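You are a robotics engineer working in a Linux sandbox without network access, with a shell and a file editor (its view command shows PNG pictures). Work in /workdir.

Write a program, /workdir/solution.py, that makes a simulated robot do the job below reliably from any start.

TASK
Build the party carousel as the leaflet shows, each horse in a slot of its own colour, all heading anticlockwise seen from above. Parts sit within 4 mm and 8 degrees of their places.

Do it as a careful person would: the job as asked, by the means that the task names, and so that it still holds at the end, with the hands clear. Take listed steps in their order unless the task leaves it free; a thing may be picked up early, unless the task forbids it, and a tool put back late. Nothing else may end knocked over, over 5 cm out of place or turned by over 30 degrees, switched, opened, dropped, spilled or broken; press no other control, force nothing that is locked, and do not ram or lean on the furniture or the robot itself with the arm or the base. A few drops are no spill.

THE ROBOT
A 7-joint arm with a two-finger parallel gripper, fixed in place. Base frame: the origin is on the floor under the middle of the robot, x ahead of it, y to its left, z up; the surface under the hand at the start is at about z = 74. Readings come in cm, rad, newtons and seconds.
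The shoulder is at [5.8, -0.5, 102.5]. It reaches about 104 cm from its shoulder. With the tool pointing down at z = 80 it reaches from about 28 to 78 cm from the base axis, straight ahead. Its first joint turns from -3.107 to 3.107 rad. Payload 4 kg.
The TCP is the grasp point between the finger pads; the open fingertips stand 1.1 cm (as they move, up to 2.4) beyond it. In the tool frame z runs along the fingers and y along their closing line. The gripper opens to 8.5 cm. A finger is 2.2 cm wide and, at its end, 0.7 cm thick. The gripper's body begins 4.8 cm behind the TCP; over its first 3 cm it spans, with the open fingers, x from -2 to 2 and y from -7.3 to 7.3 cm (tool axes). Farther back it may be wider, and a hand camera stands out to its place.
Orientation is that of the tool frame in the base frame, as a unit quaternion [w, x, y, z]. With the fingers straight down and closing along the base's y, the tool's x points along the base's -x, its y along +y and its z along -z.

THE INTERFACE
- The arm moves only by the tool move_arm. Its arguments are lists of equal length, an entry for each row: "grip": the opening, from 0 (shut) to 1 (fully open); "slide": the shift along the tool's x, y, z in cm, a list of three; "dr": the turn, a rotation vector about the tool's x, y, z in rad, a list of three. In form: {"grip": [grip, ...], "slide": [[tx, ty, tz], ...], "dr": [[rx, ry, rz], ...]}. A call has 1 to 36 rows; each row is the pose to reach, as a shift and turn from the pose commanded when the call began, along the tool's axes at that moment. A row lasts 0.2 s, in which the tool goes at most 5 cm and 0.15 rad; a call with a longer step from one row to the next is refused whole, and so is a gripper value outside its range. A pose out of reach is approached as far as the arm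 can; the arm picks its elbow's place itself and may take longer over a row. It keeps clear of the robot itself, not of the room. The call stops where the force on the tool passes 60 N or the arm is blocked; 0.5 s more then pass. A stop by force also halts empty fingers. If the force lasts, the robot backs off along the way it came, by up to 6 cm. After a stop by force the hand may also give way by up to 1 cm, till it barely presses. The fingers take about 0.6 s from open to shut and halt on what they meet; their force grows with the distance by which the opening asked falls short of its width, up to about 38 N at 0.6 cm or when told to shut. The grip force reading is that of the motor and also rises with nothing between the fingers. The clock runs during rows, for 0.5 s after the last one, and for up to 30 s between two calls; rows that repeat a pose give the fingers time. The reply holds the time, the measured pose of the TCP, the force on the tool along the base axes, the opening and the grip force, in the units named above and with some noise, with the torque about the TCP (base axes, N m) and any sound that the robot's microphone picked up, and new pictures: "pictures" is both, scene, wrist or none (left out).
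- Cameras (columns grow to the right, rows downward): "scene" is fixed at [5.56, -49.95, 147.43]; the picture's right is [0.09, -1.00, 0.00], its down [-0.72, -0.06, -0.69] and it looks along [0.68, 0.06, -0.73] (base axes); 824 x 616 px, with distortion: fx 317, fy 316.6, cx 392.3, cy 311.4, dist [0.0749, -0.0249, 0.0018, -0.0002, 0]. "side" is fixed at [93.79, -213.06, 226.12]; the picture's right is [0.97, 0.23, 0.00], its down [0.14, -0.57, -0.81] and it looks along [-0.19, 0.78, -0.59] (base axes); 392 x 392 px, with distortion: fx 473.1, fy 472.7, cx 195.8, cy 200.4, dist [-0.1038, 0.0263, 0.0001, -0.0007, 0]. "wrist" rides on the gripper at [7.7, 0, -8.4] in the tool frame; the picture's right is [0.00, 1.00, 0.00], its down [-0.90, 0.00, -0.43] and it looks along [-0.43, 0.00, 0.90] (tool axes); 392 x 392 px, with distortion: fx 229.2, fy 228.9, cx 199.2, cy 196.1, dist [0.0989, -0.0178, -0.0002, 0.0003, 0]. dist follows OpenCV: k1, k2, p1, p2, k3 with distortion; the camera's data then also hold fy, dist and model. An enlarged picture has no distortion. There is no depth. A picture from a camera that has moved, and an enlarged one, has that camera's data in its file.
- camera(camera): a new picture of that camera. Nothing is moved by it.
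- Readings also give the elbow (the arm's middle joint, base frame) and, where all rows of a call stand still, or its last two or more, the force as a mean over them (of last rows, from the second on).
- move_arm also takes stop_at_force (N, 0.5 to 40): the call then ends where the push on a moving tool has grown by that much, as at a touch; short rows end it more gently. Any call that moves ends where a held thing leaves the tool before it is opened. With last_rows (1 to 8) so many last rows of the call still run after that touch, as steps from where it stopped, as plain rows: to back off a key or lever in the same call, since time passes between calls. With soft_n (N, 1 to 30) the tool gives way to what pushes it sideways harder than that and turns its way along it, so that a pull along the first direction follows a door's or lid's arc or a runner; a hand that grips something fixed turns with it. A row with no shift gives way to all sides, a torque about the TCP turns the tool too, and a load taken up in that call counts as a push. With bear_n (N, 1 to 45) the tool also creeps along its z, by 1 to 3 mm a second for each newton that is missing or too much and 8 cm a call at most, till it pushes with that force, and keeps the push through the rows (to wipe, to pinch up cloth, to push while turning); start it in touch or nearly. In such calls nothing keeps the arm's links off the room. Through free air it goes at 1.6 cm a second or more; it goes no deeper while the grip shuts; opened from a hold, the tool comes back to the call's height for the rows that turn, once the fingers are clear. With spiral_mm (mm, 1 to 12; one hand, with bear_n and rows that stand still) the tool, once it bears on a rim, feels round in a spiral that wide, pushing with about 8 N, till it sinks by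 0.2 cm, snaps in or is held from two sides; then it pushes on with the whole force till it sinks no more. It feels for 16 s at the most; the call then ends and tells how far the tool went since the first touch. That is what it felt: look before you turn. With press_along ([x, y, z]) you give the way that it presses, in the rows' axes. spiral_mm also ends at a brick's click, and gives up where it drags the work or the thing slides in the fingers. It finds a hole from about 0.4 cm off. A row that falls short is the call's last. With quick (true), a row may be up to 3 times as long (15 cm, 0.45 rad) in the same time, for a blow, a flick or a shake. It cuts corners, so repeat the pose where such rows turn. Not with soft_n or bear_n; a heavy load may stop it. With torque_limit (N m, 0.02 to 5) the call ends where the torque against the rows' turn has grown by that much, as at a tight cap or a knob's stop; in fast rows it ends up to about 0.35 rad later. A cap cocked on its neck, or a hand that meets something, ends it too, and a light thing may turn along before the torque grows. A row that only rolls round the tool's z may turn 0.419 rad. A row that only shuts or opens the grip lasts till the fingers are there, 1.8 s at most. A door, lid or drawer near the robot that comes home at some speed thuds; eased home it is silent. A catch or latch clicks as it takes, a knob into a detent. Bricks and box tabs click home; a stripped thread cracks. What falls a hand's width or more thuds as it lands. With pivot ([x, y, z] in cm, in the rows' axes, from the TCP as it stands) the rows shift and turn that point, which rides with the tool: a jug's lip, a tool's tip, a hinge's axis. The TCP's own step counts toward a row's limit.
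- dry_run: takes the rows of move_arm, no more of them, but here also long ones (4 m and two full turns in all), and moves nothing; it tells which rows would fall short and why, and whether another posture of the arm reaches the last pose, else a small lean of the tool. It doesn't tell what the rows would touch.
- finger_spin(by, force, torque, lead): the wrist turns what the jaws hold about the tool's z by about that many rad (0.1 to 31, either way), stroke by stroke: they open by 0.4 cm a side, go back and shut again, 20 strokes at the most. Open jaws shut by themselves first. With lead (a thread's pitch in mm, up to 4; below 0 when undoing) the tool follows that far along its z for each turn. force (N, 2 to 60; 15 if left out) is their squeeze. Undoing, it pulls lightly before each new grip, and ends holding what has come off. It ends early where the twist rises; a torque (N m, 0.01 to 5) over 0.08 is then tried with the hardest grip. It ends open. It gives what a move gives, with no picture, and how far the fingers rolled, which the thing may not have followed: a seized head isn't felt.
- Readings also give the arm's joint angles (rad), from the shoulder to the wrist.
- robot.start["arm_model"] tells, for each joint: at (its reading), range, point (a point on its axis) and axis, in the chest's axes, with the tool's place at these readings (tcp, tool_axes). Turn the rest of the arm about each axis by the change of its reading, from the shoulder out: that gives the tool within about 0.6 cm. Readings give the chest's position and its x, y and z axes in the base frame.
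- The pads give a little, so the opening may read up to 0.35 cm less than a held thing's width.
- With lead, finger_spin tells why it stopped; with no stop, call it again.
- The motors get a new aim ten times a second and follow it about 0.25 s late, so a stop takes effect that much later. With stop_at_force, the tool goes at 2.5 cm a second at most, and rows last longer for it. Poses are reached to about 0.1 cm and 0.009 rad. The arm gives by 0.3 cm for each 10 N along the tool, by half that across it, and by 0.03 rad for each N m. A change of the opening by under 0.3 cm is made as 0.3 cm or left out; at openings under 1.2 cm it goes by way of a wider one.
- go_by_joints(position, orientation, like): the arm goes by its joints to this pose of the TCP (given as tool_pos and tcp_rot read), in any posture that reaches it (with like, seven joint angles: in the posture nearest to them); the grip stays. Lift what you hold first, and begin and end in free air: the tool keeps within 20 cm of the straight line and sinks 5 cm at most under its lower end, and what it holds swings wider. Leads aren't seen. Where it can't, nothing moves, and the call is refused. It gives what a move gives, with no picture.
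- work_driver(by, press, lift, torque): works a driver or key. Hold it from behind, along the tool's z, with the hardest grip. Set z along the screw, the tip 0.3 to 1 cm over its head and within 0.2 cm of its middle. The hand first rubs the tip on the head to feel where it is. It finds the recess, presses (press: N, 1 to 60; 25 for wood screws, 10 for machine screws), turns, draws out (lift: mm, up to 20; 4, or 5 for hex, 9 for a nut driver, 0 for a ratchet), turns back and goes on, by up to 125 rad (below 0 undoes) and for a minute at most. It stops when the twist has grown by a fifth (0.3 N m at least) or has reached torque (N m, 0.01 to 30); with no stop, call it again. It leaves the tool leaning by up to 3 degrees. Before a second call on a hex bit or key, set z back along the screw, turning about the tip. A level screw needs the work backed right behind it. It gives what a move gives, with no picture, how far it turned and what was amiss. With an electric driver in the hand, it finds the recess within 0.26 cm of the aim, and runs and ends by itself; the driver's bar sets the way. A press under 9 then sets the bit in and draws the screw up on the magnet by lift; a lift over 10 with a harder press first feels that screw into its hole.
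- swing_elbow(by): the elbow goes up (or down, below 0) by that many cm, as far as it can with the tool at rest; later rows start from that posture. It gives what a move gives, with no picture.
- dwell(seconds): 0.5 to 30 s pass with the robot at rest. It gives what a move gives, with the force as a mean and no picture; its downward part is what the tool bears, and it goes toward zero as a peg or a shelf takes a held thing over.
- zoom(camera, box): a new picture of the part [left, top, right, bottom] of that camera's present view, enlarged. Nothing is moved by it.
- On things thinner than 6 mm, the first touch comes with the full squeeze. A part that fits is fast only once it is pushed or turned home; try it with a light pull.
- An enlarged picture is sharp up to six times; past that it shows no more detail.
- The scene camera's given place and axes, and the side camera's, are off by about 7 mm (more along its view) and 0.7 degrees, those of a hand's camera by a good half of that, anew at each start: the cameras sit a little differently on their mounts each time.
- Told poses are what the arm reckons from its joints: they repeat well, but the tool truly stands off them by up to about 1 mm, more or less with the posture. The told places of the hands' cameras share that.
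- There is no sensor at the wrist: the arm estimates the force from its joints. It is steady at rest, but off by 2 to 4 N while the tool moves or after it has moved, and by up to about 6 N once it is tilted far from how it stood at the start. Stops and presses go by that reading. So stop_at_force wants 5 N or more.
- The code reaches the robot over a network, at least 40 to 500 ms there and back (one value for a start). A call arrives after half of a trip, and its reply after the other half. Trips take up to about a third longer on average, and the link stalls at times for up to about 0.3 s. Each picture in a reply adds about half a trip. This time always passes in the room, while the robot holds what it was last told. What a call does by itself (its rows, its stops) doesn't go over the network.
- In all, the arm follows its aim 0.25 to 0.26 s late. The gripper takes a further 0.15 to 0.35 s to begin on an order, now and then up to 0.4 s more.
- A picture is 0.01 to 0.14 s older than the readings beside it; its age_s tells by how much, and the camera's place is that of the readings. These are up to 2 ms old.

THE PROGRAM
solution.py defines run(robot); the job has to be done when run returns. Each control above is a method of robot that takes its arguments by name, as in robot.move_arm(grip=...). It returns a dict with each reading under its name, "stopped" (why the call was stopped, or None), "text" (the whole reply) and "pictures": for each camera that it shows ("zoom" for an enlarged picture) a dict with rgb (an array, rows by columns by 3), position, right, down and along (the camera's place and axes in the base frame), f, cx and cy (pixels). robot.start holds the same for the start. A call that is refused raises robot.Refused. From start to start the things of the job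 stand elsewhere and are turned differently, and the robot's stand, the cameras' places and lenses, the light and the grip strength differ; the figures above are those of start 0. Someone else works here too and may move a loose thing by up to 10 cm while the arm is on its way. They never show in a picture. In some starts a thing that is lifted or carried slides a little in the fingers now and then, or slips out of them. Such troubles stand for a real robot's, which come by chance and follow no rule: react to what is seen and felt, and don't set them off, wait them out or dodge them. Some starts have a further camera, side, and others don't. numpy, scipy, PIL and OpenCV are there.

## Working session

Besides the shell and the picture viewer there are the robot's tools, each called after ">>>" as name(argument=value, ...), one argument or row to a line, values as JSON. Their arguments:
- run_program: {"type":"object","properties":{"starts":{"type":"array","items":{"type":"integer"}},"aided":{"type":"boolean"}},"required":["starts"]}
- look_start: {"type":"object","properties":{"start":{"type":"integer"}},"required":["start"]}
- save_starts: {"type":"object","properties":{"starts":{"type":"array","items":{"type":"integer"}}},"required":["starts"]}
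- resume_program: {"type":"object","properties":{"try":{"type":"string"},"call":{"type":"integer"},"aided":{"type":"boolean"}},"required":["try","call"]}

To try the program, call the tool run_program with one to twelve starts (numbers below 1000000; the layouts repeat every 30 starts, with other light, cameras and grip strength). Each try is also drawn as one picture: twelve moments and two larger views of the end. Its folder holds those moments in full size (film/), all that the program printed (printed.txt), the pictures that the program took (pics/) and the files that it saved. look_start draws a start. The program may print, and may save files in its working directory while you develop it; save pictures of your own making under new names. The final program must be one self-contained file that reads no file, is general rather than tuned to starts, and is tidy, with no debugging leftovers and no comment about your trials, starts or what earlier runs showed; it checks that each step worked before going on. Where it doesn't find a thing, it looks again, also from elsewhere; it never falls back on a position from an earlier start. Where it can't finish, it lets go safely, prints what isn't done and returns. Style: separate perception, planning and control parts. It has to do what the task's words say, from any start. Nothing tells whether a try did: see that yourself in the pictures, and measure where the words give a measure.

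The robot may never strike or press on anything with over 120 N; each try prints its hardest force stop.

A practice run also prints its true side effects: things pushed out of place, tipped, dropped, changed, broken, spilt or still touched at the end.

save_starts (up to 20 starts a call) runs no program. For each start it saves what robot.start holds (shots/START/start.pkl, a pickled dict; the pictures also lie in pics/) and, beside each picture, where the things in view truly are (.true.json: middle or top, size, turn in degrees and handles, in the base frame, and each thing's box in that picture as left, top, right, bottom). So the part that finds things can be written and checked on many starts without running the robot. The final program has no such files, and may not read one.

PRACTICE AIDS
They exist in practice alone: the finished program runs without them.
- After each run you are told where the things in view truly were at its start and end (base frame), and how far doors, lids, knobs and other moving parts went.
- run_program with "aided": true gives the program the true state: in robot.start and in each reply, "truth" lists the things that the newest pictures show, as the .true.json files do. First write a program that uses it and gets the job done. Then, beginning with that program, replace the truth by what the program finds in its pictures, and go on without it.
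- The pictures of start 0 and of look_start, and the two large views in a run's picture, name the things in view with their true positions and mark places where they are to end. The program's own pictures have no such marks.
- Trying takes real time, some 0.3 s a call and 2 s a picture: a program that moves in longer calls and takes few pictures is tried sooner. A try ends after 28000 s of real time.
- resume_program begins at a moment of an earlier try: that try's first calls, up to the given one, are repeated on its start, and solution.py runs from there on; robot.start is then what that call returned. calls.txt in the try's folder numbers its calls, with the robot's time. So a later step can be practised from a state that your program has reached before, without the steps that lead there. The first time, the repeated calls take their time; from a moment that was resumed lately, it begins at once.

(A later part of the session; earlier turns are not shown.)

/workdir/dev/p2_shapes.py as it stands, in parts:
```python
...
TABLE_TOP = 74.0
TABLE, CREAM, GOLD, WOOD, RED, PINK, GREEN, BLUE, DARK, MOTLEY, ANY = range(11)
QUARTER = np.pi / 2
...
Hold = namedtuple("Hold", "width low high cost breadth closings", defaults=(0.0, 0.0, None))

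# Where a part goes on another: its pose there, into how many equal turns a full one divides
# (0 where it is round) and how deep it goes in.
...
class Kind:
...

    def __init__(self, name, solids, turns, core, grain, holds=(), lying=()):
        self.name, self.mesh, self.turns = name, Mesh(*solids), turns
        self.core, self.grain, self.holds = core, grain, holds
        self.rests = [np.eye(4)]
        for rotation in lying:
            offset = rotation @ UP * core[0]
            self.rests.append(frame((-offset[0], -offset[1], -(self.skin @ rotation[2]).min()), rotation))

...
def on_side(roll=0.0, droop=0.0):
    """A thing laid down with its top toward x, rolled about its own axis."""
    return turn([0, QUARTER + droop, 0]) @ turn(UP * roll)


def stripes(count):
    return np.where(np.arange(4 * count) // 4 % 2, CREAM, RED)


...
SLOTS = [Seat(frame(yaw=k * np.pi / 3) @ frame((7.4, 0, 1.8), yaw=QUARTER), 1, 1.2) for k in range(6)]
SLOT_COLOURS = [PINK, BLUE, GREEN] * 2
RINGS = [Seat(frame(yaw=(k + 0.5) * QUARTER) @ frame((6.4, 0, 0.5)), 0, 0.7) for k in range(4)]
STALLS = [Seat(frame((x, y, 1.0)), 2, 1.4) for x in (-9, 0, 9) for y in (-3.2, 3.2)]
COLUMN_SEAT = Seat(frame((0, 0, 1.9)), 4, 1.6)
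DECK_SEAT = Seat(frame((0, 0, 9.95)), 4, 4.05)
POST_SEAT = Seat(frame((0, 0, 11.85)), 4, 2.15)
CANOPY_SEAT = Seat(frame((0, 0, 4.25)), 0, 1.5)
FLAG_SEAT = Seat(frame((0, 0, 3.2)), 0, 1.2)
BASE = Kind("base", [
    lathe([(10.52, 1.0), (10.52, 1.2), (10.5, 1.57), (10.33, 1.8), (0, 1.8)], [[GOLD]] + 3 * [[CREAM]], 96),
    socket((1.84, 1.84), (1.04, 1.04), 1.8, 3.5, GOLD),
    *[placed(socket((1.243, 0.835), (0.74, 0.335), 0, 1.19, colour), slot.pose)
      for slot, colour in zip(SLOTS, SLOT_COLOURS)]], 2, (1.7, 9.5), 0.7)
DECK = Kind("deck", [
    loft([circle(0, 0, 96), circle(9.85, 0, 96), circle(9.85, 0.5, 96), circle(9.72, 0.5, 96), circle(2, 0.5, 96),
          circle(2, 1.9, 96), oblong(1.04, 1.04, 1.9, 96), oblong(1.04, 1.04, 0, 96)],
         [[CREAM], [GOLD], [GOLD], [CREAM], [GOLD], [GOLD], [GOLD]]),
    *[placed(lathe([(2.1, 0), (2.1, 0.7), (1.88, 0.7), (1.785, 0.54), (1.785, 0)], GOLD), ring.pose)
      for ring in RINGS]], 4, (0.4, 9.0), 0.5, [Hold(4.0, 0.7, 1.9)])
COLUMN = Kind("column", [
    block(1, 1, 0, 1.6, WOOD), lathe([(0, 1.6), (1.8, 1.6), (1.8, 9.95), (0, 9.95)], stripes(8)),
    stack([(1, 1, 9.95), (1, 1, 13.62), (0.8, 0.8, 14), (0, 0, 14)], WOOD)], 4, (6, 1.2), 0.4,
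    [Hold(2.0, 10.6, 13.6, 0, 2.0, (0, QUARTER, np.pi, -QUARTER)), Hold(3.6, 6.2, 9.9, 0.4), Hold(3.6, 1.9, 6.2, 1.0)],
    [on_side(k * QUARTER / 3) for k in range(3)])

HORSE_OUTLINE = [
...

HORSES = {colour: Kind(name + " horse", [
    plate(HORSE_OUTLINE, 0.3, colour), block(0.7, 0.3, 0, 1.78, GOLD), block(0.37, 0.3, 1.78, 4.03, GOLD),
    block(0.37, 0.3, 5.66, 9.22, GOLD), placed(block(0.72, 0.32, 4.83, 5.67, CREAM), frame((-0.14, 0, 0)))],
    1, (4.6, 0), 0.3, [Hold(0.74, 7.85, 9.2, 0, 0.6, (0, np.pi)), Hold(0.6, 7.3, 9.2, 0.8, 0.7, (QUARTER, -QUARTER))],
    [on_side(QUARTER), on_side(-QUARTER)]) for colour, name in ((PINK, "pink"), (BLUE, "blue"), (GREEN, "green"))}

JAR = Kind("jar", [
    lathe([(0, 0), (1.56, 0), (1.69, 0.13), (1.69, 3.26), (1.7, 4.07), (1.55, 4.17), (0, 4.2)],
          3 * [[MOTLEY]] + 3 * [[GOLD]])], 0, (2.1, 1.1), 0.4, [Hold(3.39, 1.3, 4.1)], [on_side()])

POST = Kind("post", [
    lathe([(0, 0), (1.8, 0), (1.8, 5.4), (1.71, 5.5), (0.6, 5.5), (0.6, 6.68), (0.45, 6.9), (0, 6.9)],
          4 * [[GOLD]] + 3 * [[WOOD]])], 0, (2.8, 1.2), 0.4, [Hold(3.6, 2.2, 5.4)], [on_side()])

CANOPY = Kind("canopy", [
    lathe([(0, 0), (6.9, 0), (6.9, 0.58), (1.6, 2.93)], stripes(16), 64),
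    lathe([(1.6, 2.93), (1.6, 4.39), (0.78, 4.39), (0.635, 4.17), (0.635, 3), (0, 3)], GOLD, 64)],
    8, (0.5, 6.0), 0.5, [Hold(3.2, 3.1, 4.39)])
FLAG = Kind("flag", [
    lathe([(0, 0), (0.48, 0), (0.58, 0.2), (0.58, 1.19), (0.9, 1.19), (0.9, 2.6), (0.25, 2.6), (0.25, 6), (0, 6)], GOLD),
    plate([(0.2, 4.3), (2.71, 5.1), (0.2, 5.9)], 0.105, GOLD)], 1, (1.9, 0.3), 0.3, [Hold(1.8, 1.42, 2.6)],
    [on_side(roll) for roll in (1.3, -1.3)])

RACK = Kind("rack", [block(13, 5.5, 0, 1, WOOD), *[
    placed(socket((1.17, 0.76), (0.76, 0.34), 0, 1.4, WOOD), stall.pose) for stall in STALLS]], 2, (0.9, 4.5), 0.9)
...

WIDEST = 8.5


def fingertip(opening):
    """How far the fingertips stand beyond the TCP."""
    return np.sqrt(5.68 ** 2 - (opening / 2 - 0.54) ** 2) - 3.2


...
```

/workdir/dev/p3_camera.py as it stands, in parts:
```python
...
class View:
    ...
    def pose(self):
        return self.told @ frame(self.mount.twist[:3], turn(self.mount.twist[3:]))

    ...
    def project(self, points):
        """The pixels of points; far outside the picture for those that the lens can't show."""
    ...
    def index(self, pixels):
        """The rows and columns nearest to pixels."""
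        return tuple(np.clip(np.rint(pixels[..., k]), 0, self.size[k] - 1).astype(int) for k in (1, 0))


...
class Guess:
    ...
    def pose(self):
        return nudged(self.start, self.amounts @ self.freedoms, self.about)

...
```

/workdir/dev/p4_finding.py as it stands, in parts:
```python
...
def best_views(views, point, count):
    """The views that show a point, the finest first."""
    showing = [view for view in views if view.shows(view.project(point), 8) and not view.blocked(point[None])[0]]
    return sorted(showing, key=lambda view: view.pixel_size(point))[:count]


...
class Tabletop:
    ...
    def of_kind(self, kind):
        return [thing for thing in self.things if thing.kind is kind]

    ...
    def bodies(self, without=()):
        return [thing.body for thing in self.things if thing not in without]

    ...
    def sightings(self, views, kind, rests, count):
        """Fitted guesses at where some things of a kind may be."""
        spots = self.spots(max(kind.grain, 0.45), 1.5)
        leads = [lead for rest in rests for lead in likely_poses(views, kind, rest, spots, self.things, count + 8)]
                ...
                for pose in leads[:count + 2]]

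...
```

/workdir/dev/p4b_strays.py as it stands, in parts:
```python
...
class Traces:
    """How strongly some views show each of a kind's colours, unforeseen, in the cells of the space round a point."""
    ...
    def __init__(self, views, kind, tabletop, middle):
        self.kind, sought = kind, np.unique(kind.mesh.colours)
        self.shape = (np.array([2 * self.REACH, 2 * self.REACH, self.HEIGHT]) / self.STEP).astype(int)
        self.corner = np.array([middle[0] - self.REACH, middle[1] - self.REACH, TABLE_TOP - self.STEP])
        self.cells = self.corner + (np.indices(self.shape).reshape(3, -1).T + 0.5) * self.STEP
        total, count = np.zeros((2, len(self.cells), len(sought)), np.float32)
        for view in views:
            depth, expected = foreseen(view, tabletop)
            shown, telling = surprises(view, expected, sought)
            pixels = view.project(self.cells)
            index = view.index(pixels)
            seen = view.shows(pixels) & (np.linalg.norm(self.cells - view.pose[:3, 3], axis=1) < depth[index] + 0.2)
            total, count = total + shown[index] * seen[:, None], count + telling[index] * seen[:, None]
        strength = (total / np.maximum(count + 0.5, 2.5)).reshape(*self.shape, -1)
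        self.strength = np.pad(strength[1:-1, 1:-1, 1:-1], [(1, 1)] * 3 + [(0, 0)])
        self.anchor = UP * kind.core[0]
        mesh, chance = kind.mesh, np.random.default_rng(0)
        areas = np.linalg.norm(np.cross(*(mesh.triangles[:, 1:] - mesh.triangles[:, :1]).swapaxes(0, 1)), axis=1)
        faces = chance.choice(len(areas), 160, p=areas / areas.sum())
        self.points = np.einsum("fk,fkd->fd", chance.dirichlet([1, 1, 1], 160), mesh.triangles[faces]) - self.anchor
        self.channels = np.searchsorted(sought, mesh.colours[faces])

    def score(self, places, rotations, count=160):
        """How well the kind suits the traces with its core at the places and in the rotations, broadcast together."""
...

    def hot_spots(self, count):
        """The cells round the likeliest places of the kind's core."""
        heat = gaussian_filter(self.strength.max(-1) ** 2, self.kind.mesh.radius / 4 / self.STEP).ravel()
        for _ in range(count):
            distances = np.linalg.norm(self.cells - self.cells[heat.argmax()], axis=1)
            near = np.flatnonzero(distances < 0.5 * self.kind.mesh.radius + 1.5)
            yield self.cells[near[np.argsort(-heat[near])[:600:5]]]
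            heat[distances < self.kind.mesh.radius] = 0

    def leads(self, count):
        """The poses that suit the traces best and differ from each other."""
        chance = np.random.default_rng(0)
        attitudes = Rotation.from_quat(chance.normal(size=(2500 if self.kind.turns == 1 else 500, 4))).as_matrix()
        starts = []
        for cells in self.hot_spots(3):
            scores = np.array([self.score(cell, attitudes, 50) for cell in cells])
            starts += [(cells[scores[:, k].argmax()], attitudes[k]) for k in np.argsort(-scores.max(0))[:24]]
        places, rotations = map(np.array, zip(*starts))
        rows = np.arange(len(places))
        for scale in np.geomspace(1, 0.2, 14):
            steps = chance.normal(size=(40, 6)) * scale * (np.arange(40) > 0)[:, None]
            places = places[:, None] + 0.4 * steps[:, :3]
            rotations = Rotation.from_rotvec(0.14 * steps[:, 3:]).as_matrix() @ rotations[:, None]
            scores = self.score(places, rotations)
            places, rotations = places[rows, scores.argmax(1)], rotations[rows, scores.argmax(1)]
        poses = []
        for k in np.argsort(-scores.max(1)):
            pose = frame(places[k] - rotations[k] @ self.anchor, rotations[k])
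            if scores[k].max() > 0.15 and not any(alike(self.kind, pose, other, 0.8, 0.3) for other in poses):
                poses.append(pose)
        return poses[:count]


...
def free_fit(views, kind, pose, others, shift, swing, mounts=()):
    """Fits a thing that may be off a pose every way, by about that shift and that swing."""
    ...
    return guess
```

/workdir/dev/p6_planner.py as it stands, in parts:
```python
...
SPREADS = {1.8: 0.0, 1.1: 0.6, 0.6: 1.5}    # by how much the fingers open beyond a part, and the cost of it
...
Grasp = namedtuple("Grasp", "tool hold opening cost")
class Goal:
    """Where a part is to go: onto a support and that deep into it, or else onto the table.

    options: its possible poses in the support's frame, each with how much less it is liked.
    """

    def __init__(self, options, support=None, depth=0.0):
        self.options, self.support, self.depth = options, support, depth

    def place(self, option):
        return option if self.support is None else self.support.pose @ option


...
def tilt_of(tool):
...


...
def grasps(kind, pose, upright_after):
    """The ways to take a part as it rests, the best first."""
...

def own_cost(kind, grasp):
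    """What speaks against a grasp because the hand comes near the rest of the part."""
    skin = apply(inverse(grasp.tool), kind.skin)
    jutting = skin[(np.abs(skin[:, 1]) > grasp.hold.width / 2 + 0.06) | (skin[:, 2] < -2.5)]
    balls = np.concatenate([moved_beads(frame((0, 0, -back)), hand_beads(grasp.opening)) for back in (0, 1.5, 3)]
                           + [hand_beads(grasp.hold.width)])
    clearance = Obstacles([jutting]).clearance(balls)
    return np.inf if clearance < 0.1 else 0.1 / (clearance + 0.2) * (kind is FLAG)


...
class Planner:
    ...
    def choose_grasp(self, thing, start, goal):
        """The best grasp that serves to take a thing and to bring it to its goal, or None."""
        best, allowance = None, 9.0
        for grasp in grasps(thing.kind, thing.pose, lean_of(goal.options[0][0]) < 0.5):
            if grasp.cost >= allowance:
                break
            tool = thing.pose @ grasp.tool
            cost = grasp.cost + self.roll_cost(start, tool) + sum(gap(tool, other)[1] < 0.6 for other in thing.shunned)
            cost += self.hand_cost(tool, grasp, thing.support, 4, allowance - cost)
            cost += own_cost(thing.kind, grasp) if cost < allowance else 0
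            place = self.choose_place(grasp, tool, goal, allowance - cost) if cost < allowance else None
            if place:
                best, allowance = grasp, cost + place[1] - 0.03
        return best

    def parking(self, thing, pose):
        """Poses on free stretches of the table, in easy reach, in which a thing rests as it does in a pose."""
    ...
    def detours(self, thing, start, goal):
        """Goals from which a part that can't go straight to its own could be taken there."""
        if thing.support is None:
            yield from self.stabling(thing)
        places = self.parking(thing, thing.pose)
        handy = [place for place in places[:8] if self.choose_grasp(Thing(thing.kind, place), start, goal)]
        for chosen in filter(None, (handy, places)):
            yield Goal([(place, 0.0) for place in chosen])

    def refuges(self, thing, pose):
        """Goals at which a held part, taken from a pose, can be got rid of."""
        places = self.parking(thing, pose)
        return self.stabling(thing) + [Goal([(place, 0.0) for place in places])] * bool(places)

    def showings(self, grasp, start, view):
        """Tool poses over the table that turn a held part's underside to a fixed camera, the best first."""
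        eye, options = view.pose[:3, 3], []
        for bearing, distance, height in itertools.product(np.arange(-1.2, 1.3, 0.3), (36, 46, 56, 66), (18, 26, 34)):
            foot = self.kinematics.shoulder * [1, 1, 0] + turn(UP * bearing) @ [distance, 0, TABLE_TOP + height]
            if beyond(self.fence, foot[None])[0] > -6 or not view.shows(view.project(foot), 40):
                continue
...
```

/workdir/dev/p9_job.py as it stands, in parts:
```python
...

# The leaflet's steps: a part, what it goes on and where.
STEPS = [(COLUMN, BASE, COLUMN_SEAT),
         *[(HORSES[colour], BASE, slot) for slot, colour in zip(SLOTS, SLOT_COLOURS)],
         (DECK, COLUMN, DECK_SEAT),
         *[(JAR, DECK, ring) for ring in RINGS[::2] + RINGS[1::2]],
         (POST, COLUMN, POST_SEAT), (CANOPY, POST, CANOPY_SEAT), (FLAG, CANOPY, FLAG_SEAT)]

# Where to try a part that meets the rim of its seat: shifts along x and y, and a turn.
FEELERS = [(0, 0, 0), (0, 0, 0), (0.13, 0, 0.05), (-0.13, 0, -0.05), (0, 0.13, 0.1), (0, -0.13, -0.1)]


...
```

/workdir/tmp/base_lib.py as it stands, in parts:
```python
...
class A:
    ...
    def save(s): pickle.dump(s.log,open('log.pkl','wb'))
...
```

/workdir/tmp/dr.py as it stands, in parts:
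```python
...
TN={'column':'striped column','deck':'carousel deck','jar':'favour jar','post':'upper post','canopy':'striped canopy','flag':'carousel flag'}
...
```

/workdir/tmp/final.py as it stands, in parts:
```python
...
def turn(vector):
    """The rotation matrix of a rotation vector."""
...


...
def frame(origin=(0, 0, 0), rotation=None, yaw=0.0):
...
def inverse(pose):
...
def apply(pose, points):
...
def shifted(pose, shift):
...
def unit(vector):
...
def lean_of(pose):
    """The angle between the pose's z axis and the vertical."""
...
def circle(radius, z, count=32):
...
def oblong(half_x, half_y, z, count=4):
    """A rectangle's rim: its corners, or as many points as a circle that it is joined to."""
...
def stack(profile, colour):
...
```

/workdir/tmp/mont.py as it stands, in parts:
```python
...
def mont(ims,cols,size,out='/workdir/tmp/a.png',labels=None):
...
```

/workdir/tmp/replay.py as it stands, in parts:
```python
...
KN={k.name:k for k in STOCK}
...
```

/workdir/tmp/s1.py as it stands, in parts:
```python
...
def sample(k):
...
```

```bash
cd /workdir; python3 - <<'EOF'
import re
p='dev/p2_shapes.py'; s=open(p).read()
s=s.replace('''WIDEST = 8.5

''','''# The leaflet's steps: a part, what it goes on and where.
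STEPS = [(COLUMN, BASE, COLUMN_SEAT),
         *[(HORSES[colour], BASE, slot) for slot, colour in zip(SLOTS, SLOT_COLOURS)],
         (DECK, COLUMN, DECK_SEAT),
         *[(JAR, DECK, ring) for ring in RINGS[::2] + RINGS[1::2]],
         (POST, COLUMN, POST_SEAT), (CANOPY, POST, CANOPY_SEAT), (FLAG, CANOPY, FLAG_SEAT)]

WIDEST = 8.5

''',1)
open(p,'w').write(s)
p='dev/p9_job.py'; s=open(p).read()
a=s.index("# The leaflet's steps"); b=s.index("# Where to try a part")
s=s[:a]+s[b:]
open(p,'w').write(s)
p='dev/p4b_strays.py'; s=open(p).read()
s+='''

def seated_poses(tabletop, kind):
    """The poses that a part may have in those seats that are free, whether meant for it or not."""
    if kind in HORSES.values():
        seats, yaws = [(BASE, slot) for slot in SLOTS] + [(RACK, stall) for stall in STALLS], (0, np.pi)
    else:
        seats = [(support, seat) for part, support, seat in STEPS if part is kind]
        yaws = np.arange(0, 2 * np.pi / kind.turns, 0.4 if kind is FLAG else 0.2) if kind in (FLAG, CANOPY) else [0]
    places = [thing.pose @ seat.pose for support, seat in seats for thing in tabletop.of_kind(support)]
    return [place @ frame(yaw=yaw) for place in places for yaw in yaws
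            if all(gap(thing.pose, place)[0] > 0.6 for thing in tabletop.things)]


def likeliest(views, tabletop, kind, middle):
    """The best guess at how a fallen part rests: on the table, in a seat or anyhow near a point. May be None."""
    def fitted(pose, shift, swing):
        return free_fit(best_views(views, apply(pose, kind.mesh.centre), 5), kind, pose, tabletop.bodies(), shift, swing)

    plain = tabletop.sightings(views, kind, kind.rests, 1)
    plain += [fitted(pose, 0.12, 0.04) for pose in seated_poses(tabletop, kind)]
    odd = [fitted(pose, 0.4, 0.15) for pose in Traces(views, kind, tabletop, middle).leads(6)]
    return plain, odd
'''
open(p,'w').write(s)
EOF
cd tmp; cat > s3.py <<'EOF'
from s1 import *
from dr import TN
if __name__=='__main__':
  for k in eval(sys.argv[1]):
    S,B,V=sample(k); t=S['truth']; kind=KN[S['kind']]; W=B.tabletop
    V=[v for v in V if v.name!='scene' or V[-1].name!='zoom' or 1]
    real=[u for u in S['all'] if u['name']==TN.get(kind.name,kind.name) and all(np.linalg.norm(o.middle-u['centre'])>1 for o in W.of_kind(kind))]
    t0=time.time(); P,O=likeliest(V,W,kind,S['from_'][:3,3]); t1=time.time()
    def e(g):
        if not real: return '%.2f:--'%g.agreement
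        c=apply(g.pose,kind.mesh.centre); u=min(real,key=lambda u:np.linalg.norm(c-u['centre'])); d=np.linalg.norm(c-u['centre']); a=abs(lean_of(g.pose)*57.3-u.get('tilt',0))
        return '%.2f/%d:%s'%(g.agreement,g.count,'ok' if d<(0.45 if kind is not FLAG else 1.2) and a<7 else '%.1f/%d'%(d,a))
    srt=lambda G:sorted(G,key=lambda g:-g.agreement)
    print(k,kind.name[:6],'|',' '.join(map(e,srt(P)[:2])),'|',' '.join(map(e,srt(O)[:3])),'| %.0f'%(t1-t0),flush=True)
EOF
(OMP_NUM_THREADS=1 python3 s3.py "range(0,42)" > o1.txt 2>&1 &  OMP_NUM_THREADS=1 python3 s3.py "range(42,84)" > o2.txt 2>&1; wait); cat o1.txt o2.txt
```

```text
0 blue h | 0.50/666:ok 0.38/677:ok | 0.56/666:ok 0.34/666:ok 0.33/693:ok | 8
1 pink h | 0.81/794:ok 0.53/777:ok | 0.81/793:ok 0.81/798:ok 0.51/801:ok | 11
2 blue h | 0.41/177:ok 0.34/193:ok | 0.40/935:23.7/30 0.30/661:23.6/37 0.27/638:23.6/30 | 10
3 green  | 0.76/590:ok 0.50/587:ok | 0.36/896:16.7/84 0.27/660:16.7/86 0.24/658:16.6/86 | 11
4 jar | 0.26/37:100.1/89 0.24/612:89.5/87 | 0.24/98:86.5/3 0.24/99:87.0/9 0.22/102:86.6/2 | 3
5 jar | 0.26:-- 0.24:-- | 0.14:-- 0.13:-- 0.12:-- | 4
6 jar | 0.81:-- 0.38:-- | 0.78:-- 0.49:-- 0.32:-- | 3
7 post | 0.76:-- 0.32:-- | 0.76:-- 0.50:-- 0.34:-- | 3
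8 canopy | 0.06/728:2.0/180 | 0.16/872:4.3/81 0.13/827:4.4/73 0.11/918:5.1/69 | 3
9 flag | 0.86/392:ok 0.51/443:1.6/1 | 0.21/159:8.8/61 0.17/169:8.7/58 0.16/177:8.3/78 | 8
10 pink h | 0.03/623:8.8/0 0.02/620:16.4/0 | 0.63/596:ok 0.41/626:ok 0.36/571:0.2/176 | 12
11 green  | 0.06/121:53.6/68 0.05/129:53.6/68 | 0.65/540:ok 0.37/543:0.2/36 0.37/511:0.4/37 | 12
12 pink h | 0.62/854:0.4/7 0.23/649:1.2/17 | 0.74/954:ok 0.73/968:ok 0.72/983:ok | 12
13 blue h | 0.71/1034:ok 0.41/877:0.5/8 | 0.73/1029:ok 0.73/1054:ok 0.67/1029:ok | 11
14 green  | 0.90/977:ok 0.52/926:ok | 0.87/951:ok 0.19/711:0.8/30 0.12/698:3.7/57 | 13
15 jar | 0.61/511:ok 0.26/47:51.2/0 | 0.66/517:0.5/1 0.64/516:ok 0.34/474:0.6/164 | 4
16 jar | 0.66/476:ok 0.59/118:ok | 0.64/472:ok 0.09/290:5.9/3 0.09/256:5.5/0 | 4
17 jar | 0.72/265:ok 0.65/423:ok | 0.73/262:ok 0.64/416:ok 0.32/390:1.0/15 | 4
18 flag | 0.86/427:ok 0.59/389:1.7/0 | 0.87/427:ok 0.74/340:ok 0.73/362:ok | 8
19 blue h | 0.33/659:1.2/12 0.25/766:1.2/12 | 0.75/787:ok 0.74/806:ok 0.74/789:ok | 11
20 green  | 0.08/193:37.8/125 0.07/178:37.8/125 | 0.70/583:ok 0.54/571:ok 0.47/599:0.1/70 | 14
21 pink h | 0.06/181:33.7/0 0.05/199:33.7/0 | 0.31/683:9.3/74 0.27/705:9.3/75 0.25/660:9.2/74 | 14
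22 green  | 0.34/804:1.4/26 0.28/793:1.5/26 | 0.64/1007:ok 0.63/1012:ok 0.63/999:ok | 14
23 jar | 0.69/530:ok 0.28/111:34.3/0 | 0.67/536:ok 0.60/496:ok 0.31/488:0.1/19 | 3
24 jar | 0.77/113:ok 0.22/556:2.6/80 | 0.68/515:ok 0.34/491:0.1/15 0.30/504:0.7/15 | 4
25 jar | 0.77/112:ok 0.70/595:ok | 0.65/153:0.3/8 0.53/580:0.6/13 0.42/551:0.0/178 | 4
26 flag | 0.71/315:ok 0.56/25:48.6/0 | 0.71/314:ok 0.71/312:ok 0.57/298:ok | 9
27 column | 0.82/963:ok 0.82/963:ok | 0.83/960:ok 0.83/964:ok 0.82/965:ok | 13
28 pink h | 0.57/613:ok 0.29/610:ok | 0.13/322:23.4/98 0.10/306:23.9/79 0.10/327:23.5/89 | 11
29 blue h | 0.46/583:ok 0.27/595:ok | 0.05/529:22.8/65 0.05/540:22.5/72 0.05/575:22.2/70 | 10
30 green  | 0.18/577:1.4/3 0.18/587:1.4/3 | 0.74/963:ok 0.73/969:ok 0.59/978:ok | 12
31 pink h | 0.81/1071:ok 0.57/477:ok | 0.80/1060:ok 0.80/1084:ok 0.79/1083:ok | 13
32 blue h | 0.73/1020:ok 0.41/322:ok | 0.81/1034:ok 0.78/1032:ok 0.75/1062:ok | 12
33 green  | 0.68/982:ok 0.23/894:0.7/6 | 0.73/975:ok 0.72/992:ok 0.69/1040:ok | 13
34 deck | 0.73/1226:ok 0.07/1235:6.1/0 | 0.74/1230:ok 0.70/526:1.4/179 0.67/537:1.4/179 | 5
35 jar | 0.29/446:7.9/23 0.19/475:3.2/16 | 0.48/503:0.3/7 0.28/516:0.7/22 0.23/493:5.4/24 | 4
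36 jar | 0.65/585:ok 0.29/456:3.1/12 | 0.64/579:ok 0.15/493:5.3/8 0.10/503:6.9/12 | 4
37 jar | 0.71/274:ok 0.68/574:ok | 0.65/567:ok 0.30/515:0.6/22 0.30/487:0.4/14 | 4
38 jar | 0.79/125:ok 0.69/388:ok | 0.73/336:0.2/179 0.72/393:ok 0.71/392:ok | 3
39 post | 0.82/326:0.5/0 0.46/188:2.8/4 | 0.69/289:0.5/1 0.34/159:1.2/41 0.25/169:0.9/37 | 3
40 canopy | 0.09/1187:2.3/19 | 0.10/1159:1.9/86 0.10/1121:2.2/77 0.10/1098:1.6/86 | 3
41 flag | 0.91/450:ok 0.91/434:ok | 0.25/153:16.0/69 0.22/151:15.4/51 0.20/144:16.3/69 | 8
42 blue h | 0.05/190:30.8/0 0.04/193:30.8/0 | 0.59/631:ok 0.32/618:ok 0.29/584:0.5/175 | 9
43 pink h | 0.80/940:ok 0.41/903:0.7/12 | 0.86/951:ok 0.86/949:ok 0.84/933:ok | 12
44 jar | 0.61/568:ok 0.27/40:24.6/89 | 0.62/571:ok 0.43/531:0.3/13 0.33/528:0.0/179 | 4
45 post | 0.09/200:104.3/89 0.07/312:104.9/90 | 0.21/179:104.1/76 0.17/185:104.8/77 0.15/338:104.3/54 | 3
46 canopy | 0.89/1287:ok | 0.13/1148:3.3/114 0.10/1204:1.7/136 0.09/1173:2.5/122 | 3
47 flag | 0.78/427:ok 0.56/408:1.7/0 | 0.23/302:5.9/79 0.18/284:5.9/78 0.18/276:6.5/79 | 8
48 pink h | 0.61/611:ok 0.34/629:ok | 0.61/607:ok 0.34/634:ok 0.24/602:0.5/176 | 11
49 green  | 0.70/625:ok 0.42/632:ok | 0.70/628:ok 0.42/624:ok 0.34/573:0.4/175 | 12
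50 blue h | 0.42/536:1.7/29 0.36/538:1.8/29 | 0.74/1091:ok 0.73/1073:ok 0.73/1091:ok | 11
51 green  | 0.81/975:ok 0.81/532:ok | 0.81/977:ok 0.80/987:ok 0.21/971:1.2/4 | 12
52 deck | 0.08/1159:1.6/180 0.01/1254:25.7/179 | 0.09/1234:2.1/173 0.03/1203:3.9/160 0.03/564:3.5/25 | 5
53 jar | 0.75/465:ok 0.19/463:23.9/1 | 0.75/463:ok 0.74/466:ok 0.21/478:22.7/7 | 3
54 jar | 0.70/507:ok 0.56/571:ok | 0.71/504:ok 0.63/571:ok 0.62/570:ok | 3
55 jar | 0.86/311:ok 0.69/395:ok | 0.70/393:ok 0.69/355:0.1/176 0.50/504:0.4/9 | 3
56 jar | 0.86/131:ok 0.72/135:ok | 0.13/479:10.5/45 0.12/476:10.6/39 0.10/470:10.4/34 | 3
57 post | 0.20/91:44.0/29 0.13/142:42.1/29 | 0.78/825:ok 0.69/600:1.4/122 0.52/826:ok | 3
58 canopy |  | 0.05/989:36.2/109 0.03/1011:28.3/81 0.03/1180:29.0/84 | 3
59 flag | 0.40/109:25.3/0 0.35/31:36.8/90 | 0.09/446:16.3/80 0.09/456:15.7/73 0.06/437:16.0/63 | 7
60 green  | 0.04/634:8.6/0 0.04/589:7.7/0 | 0.60/626:ok 0.57/625:ok 0.34/656:ok | 12
61 deck | 0.06/783:6.6/35 0.02/1185:16.3/34 | 0.75/1223:ok 0.74/540:1.4/109 0.73/543:1.4/109 | 5
62 jar | 0.22:-- 0.13:-- | 0.26:-- 0.24:-- 0.22:-- | 3
63 jar | 0.47/560:ok 0.29/60:36.3/90 | 0.27/420:27.6/31 0.25/423:27.3/34 0.22/441:27.0/60 | 3
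64 jar | 0.49/544:ok 0.49/572:ok | 0.50/596:0.7/3 0.18/368:24.8/111 0.15/367:25.6/72 | 3
65 jar | 0.63/546:ok 0.53/449:ok | 0.65/553:ok 0.59/537:0.3/9 0.54/446:ok | 3
66 post | 0.43:-- 0.22:-- | 0.35:-- 0.21:-- 0.20:-- | 4
67 canopy | 0.82/1269:ok 0.12/44:41.9/0 | 0.82/1271:ok 0.09/1097:2.9/117 0.07/1189:1.6/133 | 3
68 flag | 0.87/430:ok 0.57/412:1.6/0 | 0.22/284:16.0/44 0.17/267:16.4/41 0.15/282:16.0/51 | 9
69 pink h | 0.94/941:ok 0.59/944:ok | 0.94/939:ok 0.60/961:ok 0.53/888:ok | 12
70 blue h | 0.84/1007:ok 0.52/992:ok | 0.83/1007:ok 0.52/1012:ok 0.22/639:25.4/11 | 12
71 green  | 0.74/583:ok 0.49/579:ok | 0.43/837:16.7/90 0.42/1006:12.6/88 0.24/665:12.5/89 | 13
72 pink h | 0.90/949:ok 0.55/940:ok | 0.90/949:ok 0.83/959:ok 0.52/917:ok | 14
73 blue h | 0.66/791:ok 0.24/764:ok | 0.71/957:ok 0.66/790:ok 0.43/760:ok | 13
74 green  | 0.72/583:ok 0.46/686:0.9/14 | 0.81/924:ok 0.51/878:ok 0.25/927:0.4/27 | 14
75 jar | 0.69/569:ok 0.25/271:30.3/0 | 0.70/575:ok 0.55/528:0.6/17 0.55/532:0.5/16 | 5
76 jar | 0.64/532:ok 0.63/483:ok | 0.69/535:ok 0.61/481:ok 0.53/534:0.5/16 | 4
77 flag | 0.84/237:ok 0.50/26:49.0/1 | 0.34/241:26.8/30 0.34/234:26.5/39 0.34/242:27.3/55 | 14
78 green  | 0.06/608:5.4/85 0.06/143:40.8/86 | 0.75/935:ok 0.74/933:ok 0.73/930:ok | 13
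79 jar | 0.77/478:ok 0.24/55:44.5/88 | 0.78/479:ok 0.73/500:ok 0.28/450:0.1/26 | 4
80 jar | 0.59/616:ok 0.59/386:ok | 0.65/395:ok 0.62/357:ok 0.61/617:ok | 4
81 jar | 0.78/388:ok 0.74/523:ok | 0.86/392:ok 0.85/384:ok 0.75/522:ok | 4
82 canopy | 0.79/1090:ok 0.21/1107:ok | 0.16/994:1.3/50 0.04/1087:1.8/13 0.04/949:3.0/35 | 5
83 flag | 0.92/417:ok 0.60/424:1.9/0 | 0.93/414:ok 0.91/402:ok 0.80/343:ok | 5
```

```bash
cd /workdir; python3 - <<'EOF'
p='dev/p4b_strays.py'; s=open(p).read()
s=s.replace('''        faces = chance.choice(len(areas), 160, p=areas / areas.sum())
''','''        areas /= np.sqrt(np.bincount(mesh.colours, areas)[mesh.colours])
        faces = chance.choice(len(areas), 160, p=areas / areas.sum())
''')
s=s.replace('''    odd = [fitted(pose, 0.4, 0.15) for pose in Traces(views, kind, tabletop, middle).leads(6)]
''','''    spins = np.arange(3) * 2 * np.pi / 3 / kind.turns if kind.turns > 1 else [0]
    odd = [fitted(pose @ frame(yaw=spin), 0.4, 0.15) for pose in Traces(views, kind, tabletop, middle).leads(6)
           for spin in spins]
''')
open(p,'w').write(s)
EOF
cd tmp; (OMP_NUM_THREADS=1 python3 s3.py "[40,58,46,67,82,61,27,57,2]" > o1.txt 2>&1 &  OMP_NUM_THREADS=1 python3 s3.py "[21,20,11,22,30,35,78,10]" > o2.txt 2>&1; wait); cat o1.txt o2.txt
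cat > s4.py <<'EOF'
from s1 import *
ims=[];lab=[]
for k in eval(sys.argv[1]):
    S,B,V=sample(k); t=S['truth']
    for v in V:
        if v.name=='scene': continue
        im=np.ascontiguousarray(v.rgb.astype(np.uint8)[...,::-1]); p=v.project(np.array(t['centre'],float)); cv2.circle(im,(int(p[0]),int(p[1])),4,(255,0,255),1)
        ims.append(im); lab.append('%d %s'%(k,v.name))
mont(ims,5,300,labels=lab)
EOF
python3 s4.py "[40,58,21,2]"
```

```text
40 canopy | 0.09/1187:2.3/19 | 0.13/1119:2.5/82 0.12/1117:2.3/84 0.12/1172:2.4/77 | 5
58 canopy |  | 0.05/1011:36.1/112 0.05/937:36.0/99 0.04/970:35.9/96 | 5
46 canopy | 0.89/1287:ok | 0.12/1139:3.2/111 0.11/1176:3.2/120 0.11/1113:3.2/112 | 5
67 canopy | 0.82/1269:ok 0.12/44:41.9/0 | 0.15/1176:2.8/125 0.15/1168:3.1/123 0.13/1130:3.0/117 | 5
82 canopy | 0.79/1090:ok 0.21/1107:ok | 0.16/1024:1.2/46 0.12/992:1.4/51 0.12/1073:1.1/43 | 9
61 deck | 0.06/783:6.6/35 0.02/1185:16.3/34 | 0.78/1215:ok 0.77/1232:ok 0.76/1223:ok | 9
27 column | 0.82/963:ok 0.82/963:ok | 0.83/964:ok 0.83/963:ok 0.83/964:ok | 16
57 post | 0.20/91:44.0/29 0.13/142:42.1/29 | 0.77/828:ok 0.77/830:ok 0.68/828:ok | 5
2 blue h | 0.41/177:ok 0.34/193:ok | 0.29/637:23.6/27 0.27/685:23.5/26 0.26/647:23.6/37 | 15
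21 pink h | 0.06/181:33.7/0 0.05/199:33.7/0 | 0.28/637:9.3/75 0.24/680:9.2/75 0.23/659:9.3/76 | 15
20 green  | 0.08/193:37.8/125 0.07/178:37.8/125 | 0.70/583:ok 0.29/659:13.5/50 0.21/518:13.4/49 | 16
11 green  | 0.06/121:53.6/68 0.05/129:53.6/68 | 0.65/538:ok 0.41/597:ok 0.39/540:0.6/34 | 14
22 green  | 0.34/804:1.4/26 0.28/793:1.5/26 | 0.64/1009:ok 0.63/1000:ok 0.63/1013:ok | 17
30 green  | 0.18/577:1.4/3 0.18/587:1.4/3 | 0.74/963:ok 0.71/980:ok 0.46/943:ok | 17
35 jar | 0.29/446:7.9/23 0.19/475:3.2/16 | 0.34/512:0.5/16 0.26/483:5.5/24 0.20/474:4.9/48 | 6
78 green  | 0.06/608:5.4/85 0.06/143:40.8/86 | 0.75/933:ok 0.74/932:ok 0.45/945:ok | 18
10 pink h | 0.03/623:8.8/0 0.02/620:16.4/0 | 0.63/605:ok 0.41/622:ok 0.33/602:1.0/176 | 17
```

View /workdir/tmp/a.png

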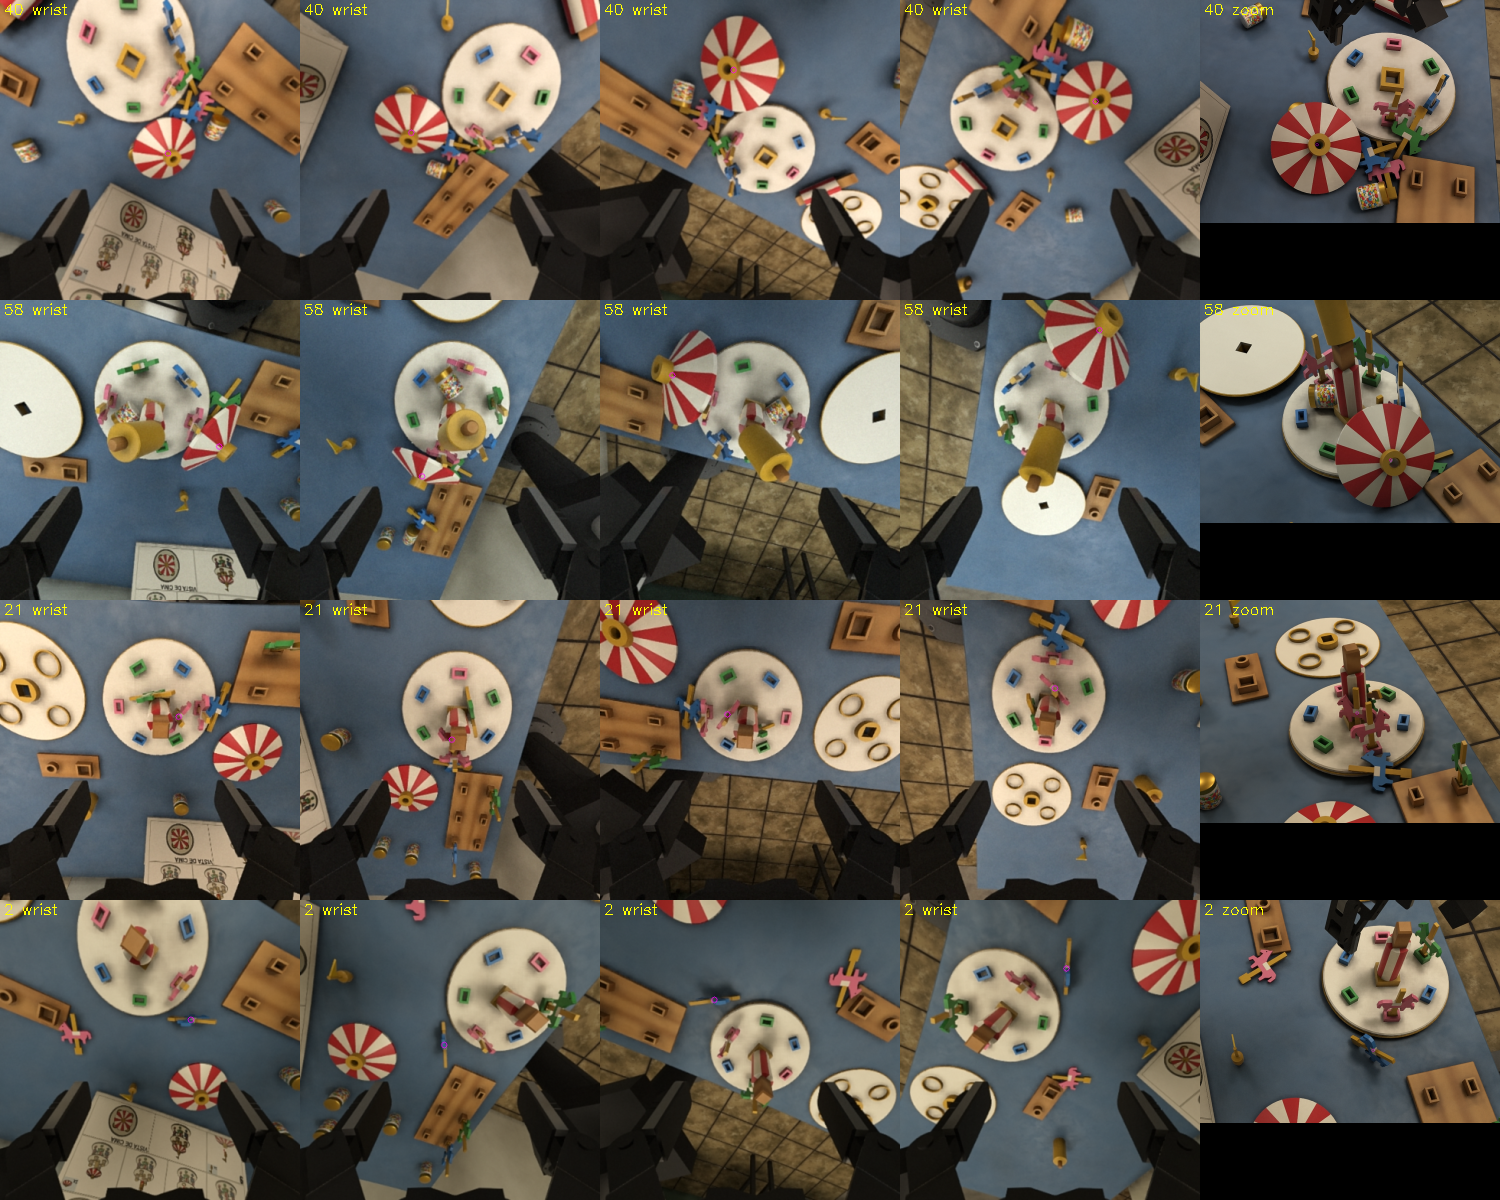

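```bash
cd /workdir/tmp; cat > s5.py <<'EOF'
from s1 import *
for k in (46,67,40,58):
    S,B,V=sample(k); t=S['truth']; kind=KN[S['kind']]; W=B.tabletop
    V=[v for v in V if v.name!='scene']
    T=Traces(V,kind,W,S['from_'][:3,3]); c=np.array(t['centre'])
    R=Rotation.from_quat(np.random.default_rng(0).normal(size=(3000,4))).as_matrix()
    P=c+np.stack(np.meshgrid(*[np.arange(-3,3.1,0.75)]*3),-1).reshape(-1,3)
    sc=np.array([T.score(p,R,80) for p in P]); lean=np.arccos(R[:,2,2])*57.3
    print(k,t.get('tilt'),[(a,'%.2f'%sc[:,(lean>=a)&(lean<a+15)].max()) for a in range(0,180,15)])
    for ch in range(3):
        s=T.strength[...,ch]; i=np.unravel_index(gaussian_filter(s,2).argmax(),s.shape); print('  ch',ch,s.max(),T.corner+(np.array(i)+.5)*.5-c)
EOF
OMP_NUM_THREADS=1 python3 s5.py
```

```text
46 0 [(0, '0.68'), (15, '0.64'), (30, '0.58'), (45, '0.56'), (60, '0.58'), (75, '0.63'), (90, '0.64'), (105, '0.63'), (120, '0.65'), (135, '0.63'), (150, '0.60'), (165, '0.59')]
  ch 0 0.90909094 [ 3.93 -0.5   0.55]
  ch 1 0.90102726 [-0.07  0.    1.05]
  ch 2 0.90909094 [ 3.93 -0.5   0.55]
67 0 [(0, '0.66'), (15, '0.63'), (30, '0.57'), (45, '0.55'), (60, '0.56'), (75, '0.59'), (90, '0.63'), (105, '0.63'), (120, '0.65'), (135, '0.62'), (150, '0.60'), (165, '0.60')]
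  ch 0 0.90909094 [-0.55 -4.22  0.55]
  ch 1 0.90725607 [-11.55   9.28   1.55]
  ch 2 0.90909094 [-0.55 -4.22  0.55]
40 19 [(0, '0.70'), (15, '0.68'), (30, '0.67'), (45, '0.65'), (60, '0.67'), (75, '0.69'), (90, '0.70'), (105, '0.69'), (120, '0.66'), (135, '0.66'), (150, '0.60'), (165, '0.60')]
  ch 0 0.90909094 [ 3.13 -3.75 -0.55]
  ch 1 0.9028643 [-0.37  0.25  1.45]
  ch 2 0.90909094 [ 3.13 -3.75 -0.55]
58 49 [(0, '0.48'), (15, '0.55'), (30, '0.63'), (45, '0.72'), (60, '0.71'), (75, '0.64'), (90, '0.59'), (105, '0.59'), (120, '0.58'), (135, '0.52'), (150, '0.45'), (165, '0.41')]
  ch 0 0.90909094 [ 25.99 -16.27  -3.35]
  ch 1 0.8771212 [  7.99 -11.77  11.15]
  ch 2 0.90909094 [ 25.99 -16.27  -3.35]
```

```bash
cd /workdir; python3 - <<'EOF'
p='dev/p4b_strays.py'; s=open(p).read()
s=s.replace('''        for _ in range(count):
            distances''','''        stride = 5 * (1 + int(self.kind.core[1] / 2))
        for _ in range(count):
            distances''')
s=s.replace("near[np.argsort(-heat[near])[:600:5]]","near[np.argsort(-heat[near])[::stride][:120]]")
s=s.replace('''        starts = []
''','''        if self.kind in (DECK, CANOPY):
            attitudes = attitudes[attitudes[:, 2, 2] > 0.45]
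        starts = []
''')
s=s.replace("2500 if self.kind.turns == 1 else 500","2500 if self.kind.turns else 500")
open(p,'w').write(s)
EOF
cd tmp; (OMP_NUM_THREADS=1 python3 s3.py "[40,58,46,67]" > o1.txt 2>&1 &  OMP_NUM_THREADS=1 python3 s3.py "[82,61,34,27]" > o2.txt 2>&1; wait); cat o1.txt o2.txt
```

```text
40 canopy | 0.09/1187:2.3/19 | 0.86/1246:ok 0.85/1249:ok 0.85/1246:ok | 8
58 canopy |  | 0.02/1167:32.1/38 0.02/1184:31.6/35 0.02/1183:32.2/38 | 7
46 canopy | 0.89/1287:ok | 0.91/1288:ok 0.90/1290:ok 0.90/1285:ok | 6
67 canopy | 0.82/1269:ok 0.12/44:41.9/0 | 0.82/1271:ok 0.82/1273:ok 0.82/1270:ok | 6
82 canopy | 0.79/1090:ok 0.21/1107:ok | 0.82/1093:ok 0.79/1096:ok 0.78/1097:ok | 13
61 deck | 0.06/783:6.6/35 0.02/1185:16.3/34 | 0.76/1223:ok 0.76/1223:ok 0.75/1224:ok | 10
34 deck | 0.73/1226:ok 0.07/1235:6.1/0 | 0.75/1226:ok 0.74/1231:ok 0.74/1231:ok | 10
27 column | 0.82/963:ok 0.82/963:ok | 0.83/963:ok 0.82/963:ok 0.82/965:ok | 20
```

```bash
cd /workdir; python3 - <<'EOF'
p='dev/p2_shapes.py'; s=open(p).read()
s=s.replace('''# Where a part goes on another:''','''# Two spots by which a fallen part can be shifted: their distance, their middle and the line through them.
Pinch = namedtuple("Pinch", "width middle line")

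# Where a part goes on another:''',1)
s=s.replace("def __init__(self, name, solids, turns, core, grain, holds=(), lying=()):","def __init__(self, name, solids, turns, core, grain, holds=(), lying=(), pinches=()):")
s=s.replace("self.core, self.grain, self.holds = core, grain, holds","self.core, self.grain, self.holds, self.pinches = core, grain, holds, pinches")
s=s.replace('''def stripes(count):''','''def round_pinches(width, *heights):
    return [Pinch(width, UP * z, line) for z in heights for line in circle(1, 0, 24)[:12]]


def stripes(count):''')
s=s.replace('''    [on_side(k * QUARTER / 3) for k in range(3)])
''','''    [on_side(k * QUARTER / 3) for k in range(3)], round_pinches(3.6, 3, 6, 9))
''')
s=s.replace('''HORSES = {colour''','''HORSE_PINCHES = [
    *[Pinch(width, (x, 0, z), (1, 0, 0)) for width, x, z in ((1.4, 0, 0.8), (5.8, -0.05, 4), (0.74, 0, 8.4))],
    *[Pinch(width, (x, 0, z), UP) for width, x, z in ((2.87, -1.6, 4.27), (4.7, 1.5, 5.27))],
    *[Pinch(0.6, (x, 0, z), (0, 1, 0)) for x, z in ((0, 0.8), (0, 8.4), (-2.3, 5.1), (2, 6.5), (2, 4.2), (0, 4.5))]]

HORSES = {colour''')
s=s.replace('''    [on_side(QUARTER), on_side(-QUARTER)]) for colour, name in ((PINK, "pink"), (BLUE, "blue"), (GREEN, "green"))}''',
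'''    [on_side(QUARTER), on_side(-QUARTER)], HORSE_PINCHES)
    for colour, name in ((PINK, "pink"), (BLUE, "blue"), (GREEN, "green"))}''')
s=s.replace('''[Hold(3.39, 1.3, 4.1)], [on_side()])''','''[Hold(3.39, 1.3, 4.1)], [on_side()],
    [*round_pinches(3.39, 1, 2.1, 3.2), Pinch(4.2, UP * 2.1, UP)])''')
s=s.replace('''[Hold(3.6, 2.2, 5.4)], [on_side()])''','''[Hold(3.6, 2.2, 5.4)], [on_side()],
    [*round_pinches(3.6, 1, 2.8, 4.5), Pinch(6.9, UP * 3.45, UP)])''')
s=s.replace('''    [on_side(roll) for roll in (1.3, -1.3)])''','''    [on_side(roll) for roll in (1.3, -1.3)], [*round_pinches(1.8, 1.9), Pinch(6.0, UP * 3, UP)])''')
open(p,'w').write(s)

p='dev/p6_planner.py'; s=open(p).read()
s=s.replace('''    options: its possible poses in the support's frame, each with how much less it is liked.
    """

    def __init__(self, options, support=None, depth=0.0):
        self.options, self.support, self.depth = options, support, depth
''','''    options: its possible poses in the support's frame, each with how much less it is liked.
    rough: whether it is only to be got out of an awkward place, by any pinch.
    """

    def __init__(self, options, support=None, depth=0.0, rough=False):
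        self.options, self.support, self.depth, self.rough = options, support, depth, rough
''')
s=s.replace('''def own_cost(kind, grasp):''','''def pinches(kind, pose):
    """The ways to get some hold of a part, however it rests, the best first."""
    options = []
    for pinch, side in itertools.product(kind.pinches, (1, -1)):
        closing = side * pose[:3, :3] @ pinch.line
        down = unit(closing * closing[2] - UP)
        for swing, depth, slide in itertools.product(np.arange(-4, 5) / 4, (1.0, 0.5, 0.17), (0, -0.6, 0.6)):
            along = turn(closing * swing) @ down
            tool = (frame(apply(pose, pinch.middle), np.c_[np.cross(closing, along), closing, along])
                    @ frame((slide, 0, depth - fingertip(pinch.width))))
            tips = apply(tool, oblong(1.1, pinch.width / 2 + 1, fingertip(pinch.width)))
            if abs(closing[2]) < 0.85 and tilt_of(tool) < 1.1 and tips[:, 2].min() > TABLE_TOP + 0.12:
                cost = tilt_of(tool) + abs(closing[2]) + 0.2 / depth + 0.5 * abs(slide)
                options += [Grasp(inverse(pose) @ tool, pinch, pinch.width + spread, cost + extra)
                            for spread, extra in SPREADS.items() if pinch.width + spread <= WIDEST]
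    return sorted(options, key=lambda grasp: grasp.cost)


def own_cost(kind, grasp):''')
s=s.replace('''        best, allowance = None, 9.0
        for grasp in grasps(thing.kind, thing.pose, lean_of(goal.options[0][0]) < 0.5):
''','''        best, allowance = None, 9.0
        upright = lean_of(goal.options[0][0]) < 0.5
        for grasp in pinches(thing.kind, thing.pose) if goal.rough else grasps(thing.kind, thing.pose, upright):
''')
s=s.replace('''            yield Goal([(place, 0.0) for place in chosen])

''','''            yield Goal([(place, 0.0) for place in chosen])

    def dump(self, thing):
        """A list with the goal of a part that is only to be let go just above some free stretch of the table."""
        places, options = self.parking(thing, thing.pose), []
        for k, place in enumerate(places):
            unturned = frame(rotation=turn(UP * k * np.pi / 4) @ thing.pose[:3, :3])
            foot = apply(unturned, thing.kind.mesh.centre) * [1, 1, 0] + UP * apply(unturned, thing.kind.skin)[:, 2].min()
            spot = apply(place, thing.kind.mesh.centre) * [1, 1, 0] + UP * TABLE_TOP
            options += [(shifted(place, UP), 0.0), (shifted(unturned, spot - foot + UP), 1.5)]
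        return [Goal(options, rough=True)] * bool(options)

''')
open(p,'w').write(s)
EOF
cd tmp; cat > s6.py <<'EOF'
"""caches the found pose of each drop sample"""
from s1 import *
from dr import TN
for k in eval(sys.argv[1]):
    S,B,V=sample(k); t=S['truth']; kind=KN[S['kind']]; W=B.tabletop
    if not t: continue
    V=[v for v in V if v.name!='scene' or V[-1].name!='zoom']
    P,O=likeliest(V,W,kind,np.array(t['centre']))
    G=[g for g in P+O if np.linalg.norm(apply(g.pose,kind.mesh.centre)-t['centre'])<1.2 and g.agreement>0.4]
    if G: np.save('drops/pose%03d.npy'%k,max(G,key=lambda g:g.agreement+0.1*(g in P)).pose)
EOF
(OMP_NUM_THREADS=1 python3 s6.py "range(0,42)" > o1.txt 2>&1 &  OMP_NUM_THREADS=1 python3 s6.py "range(42,84)" > o2.txt 2>&1; wait); cat o1.txt o2.txt; ls drops/*.npy | wc -l
```

```text
69
```

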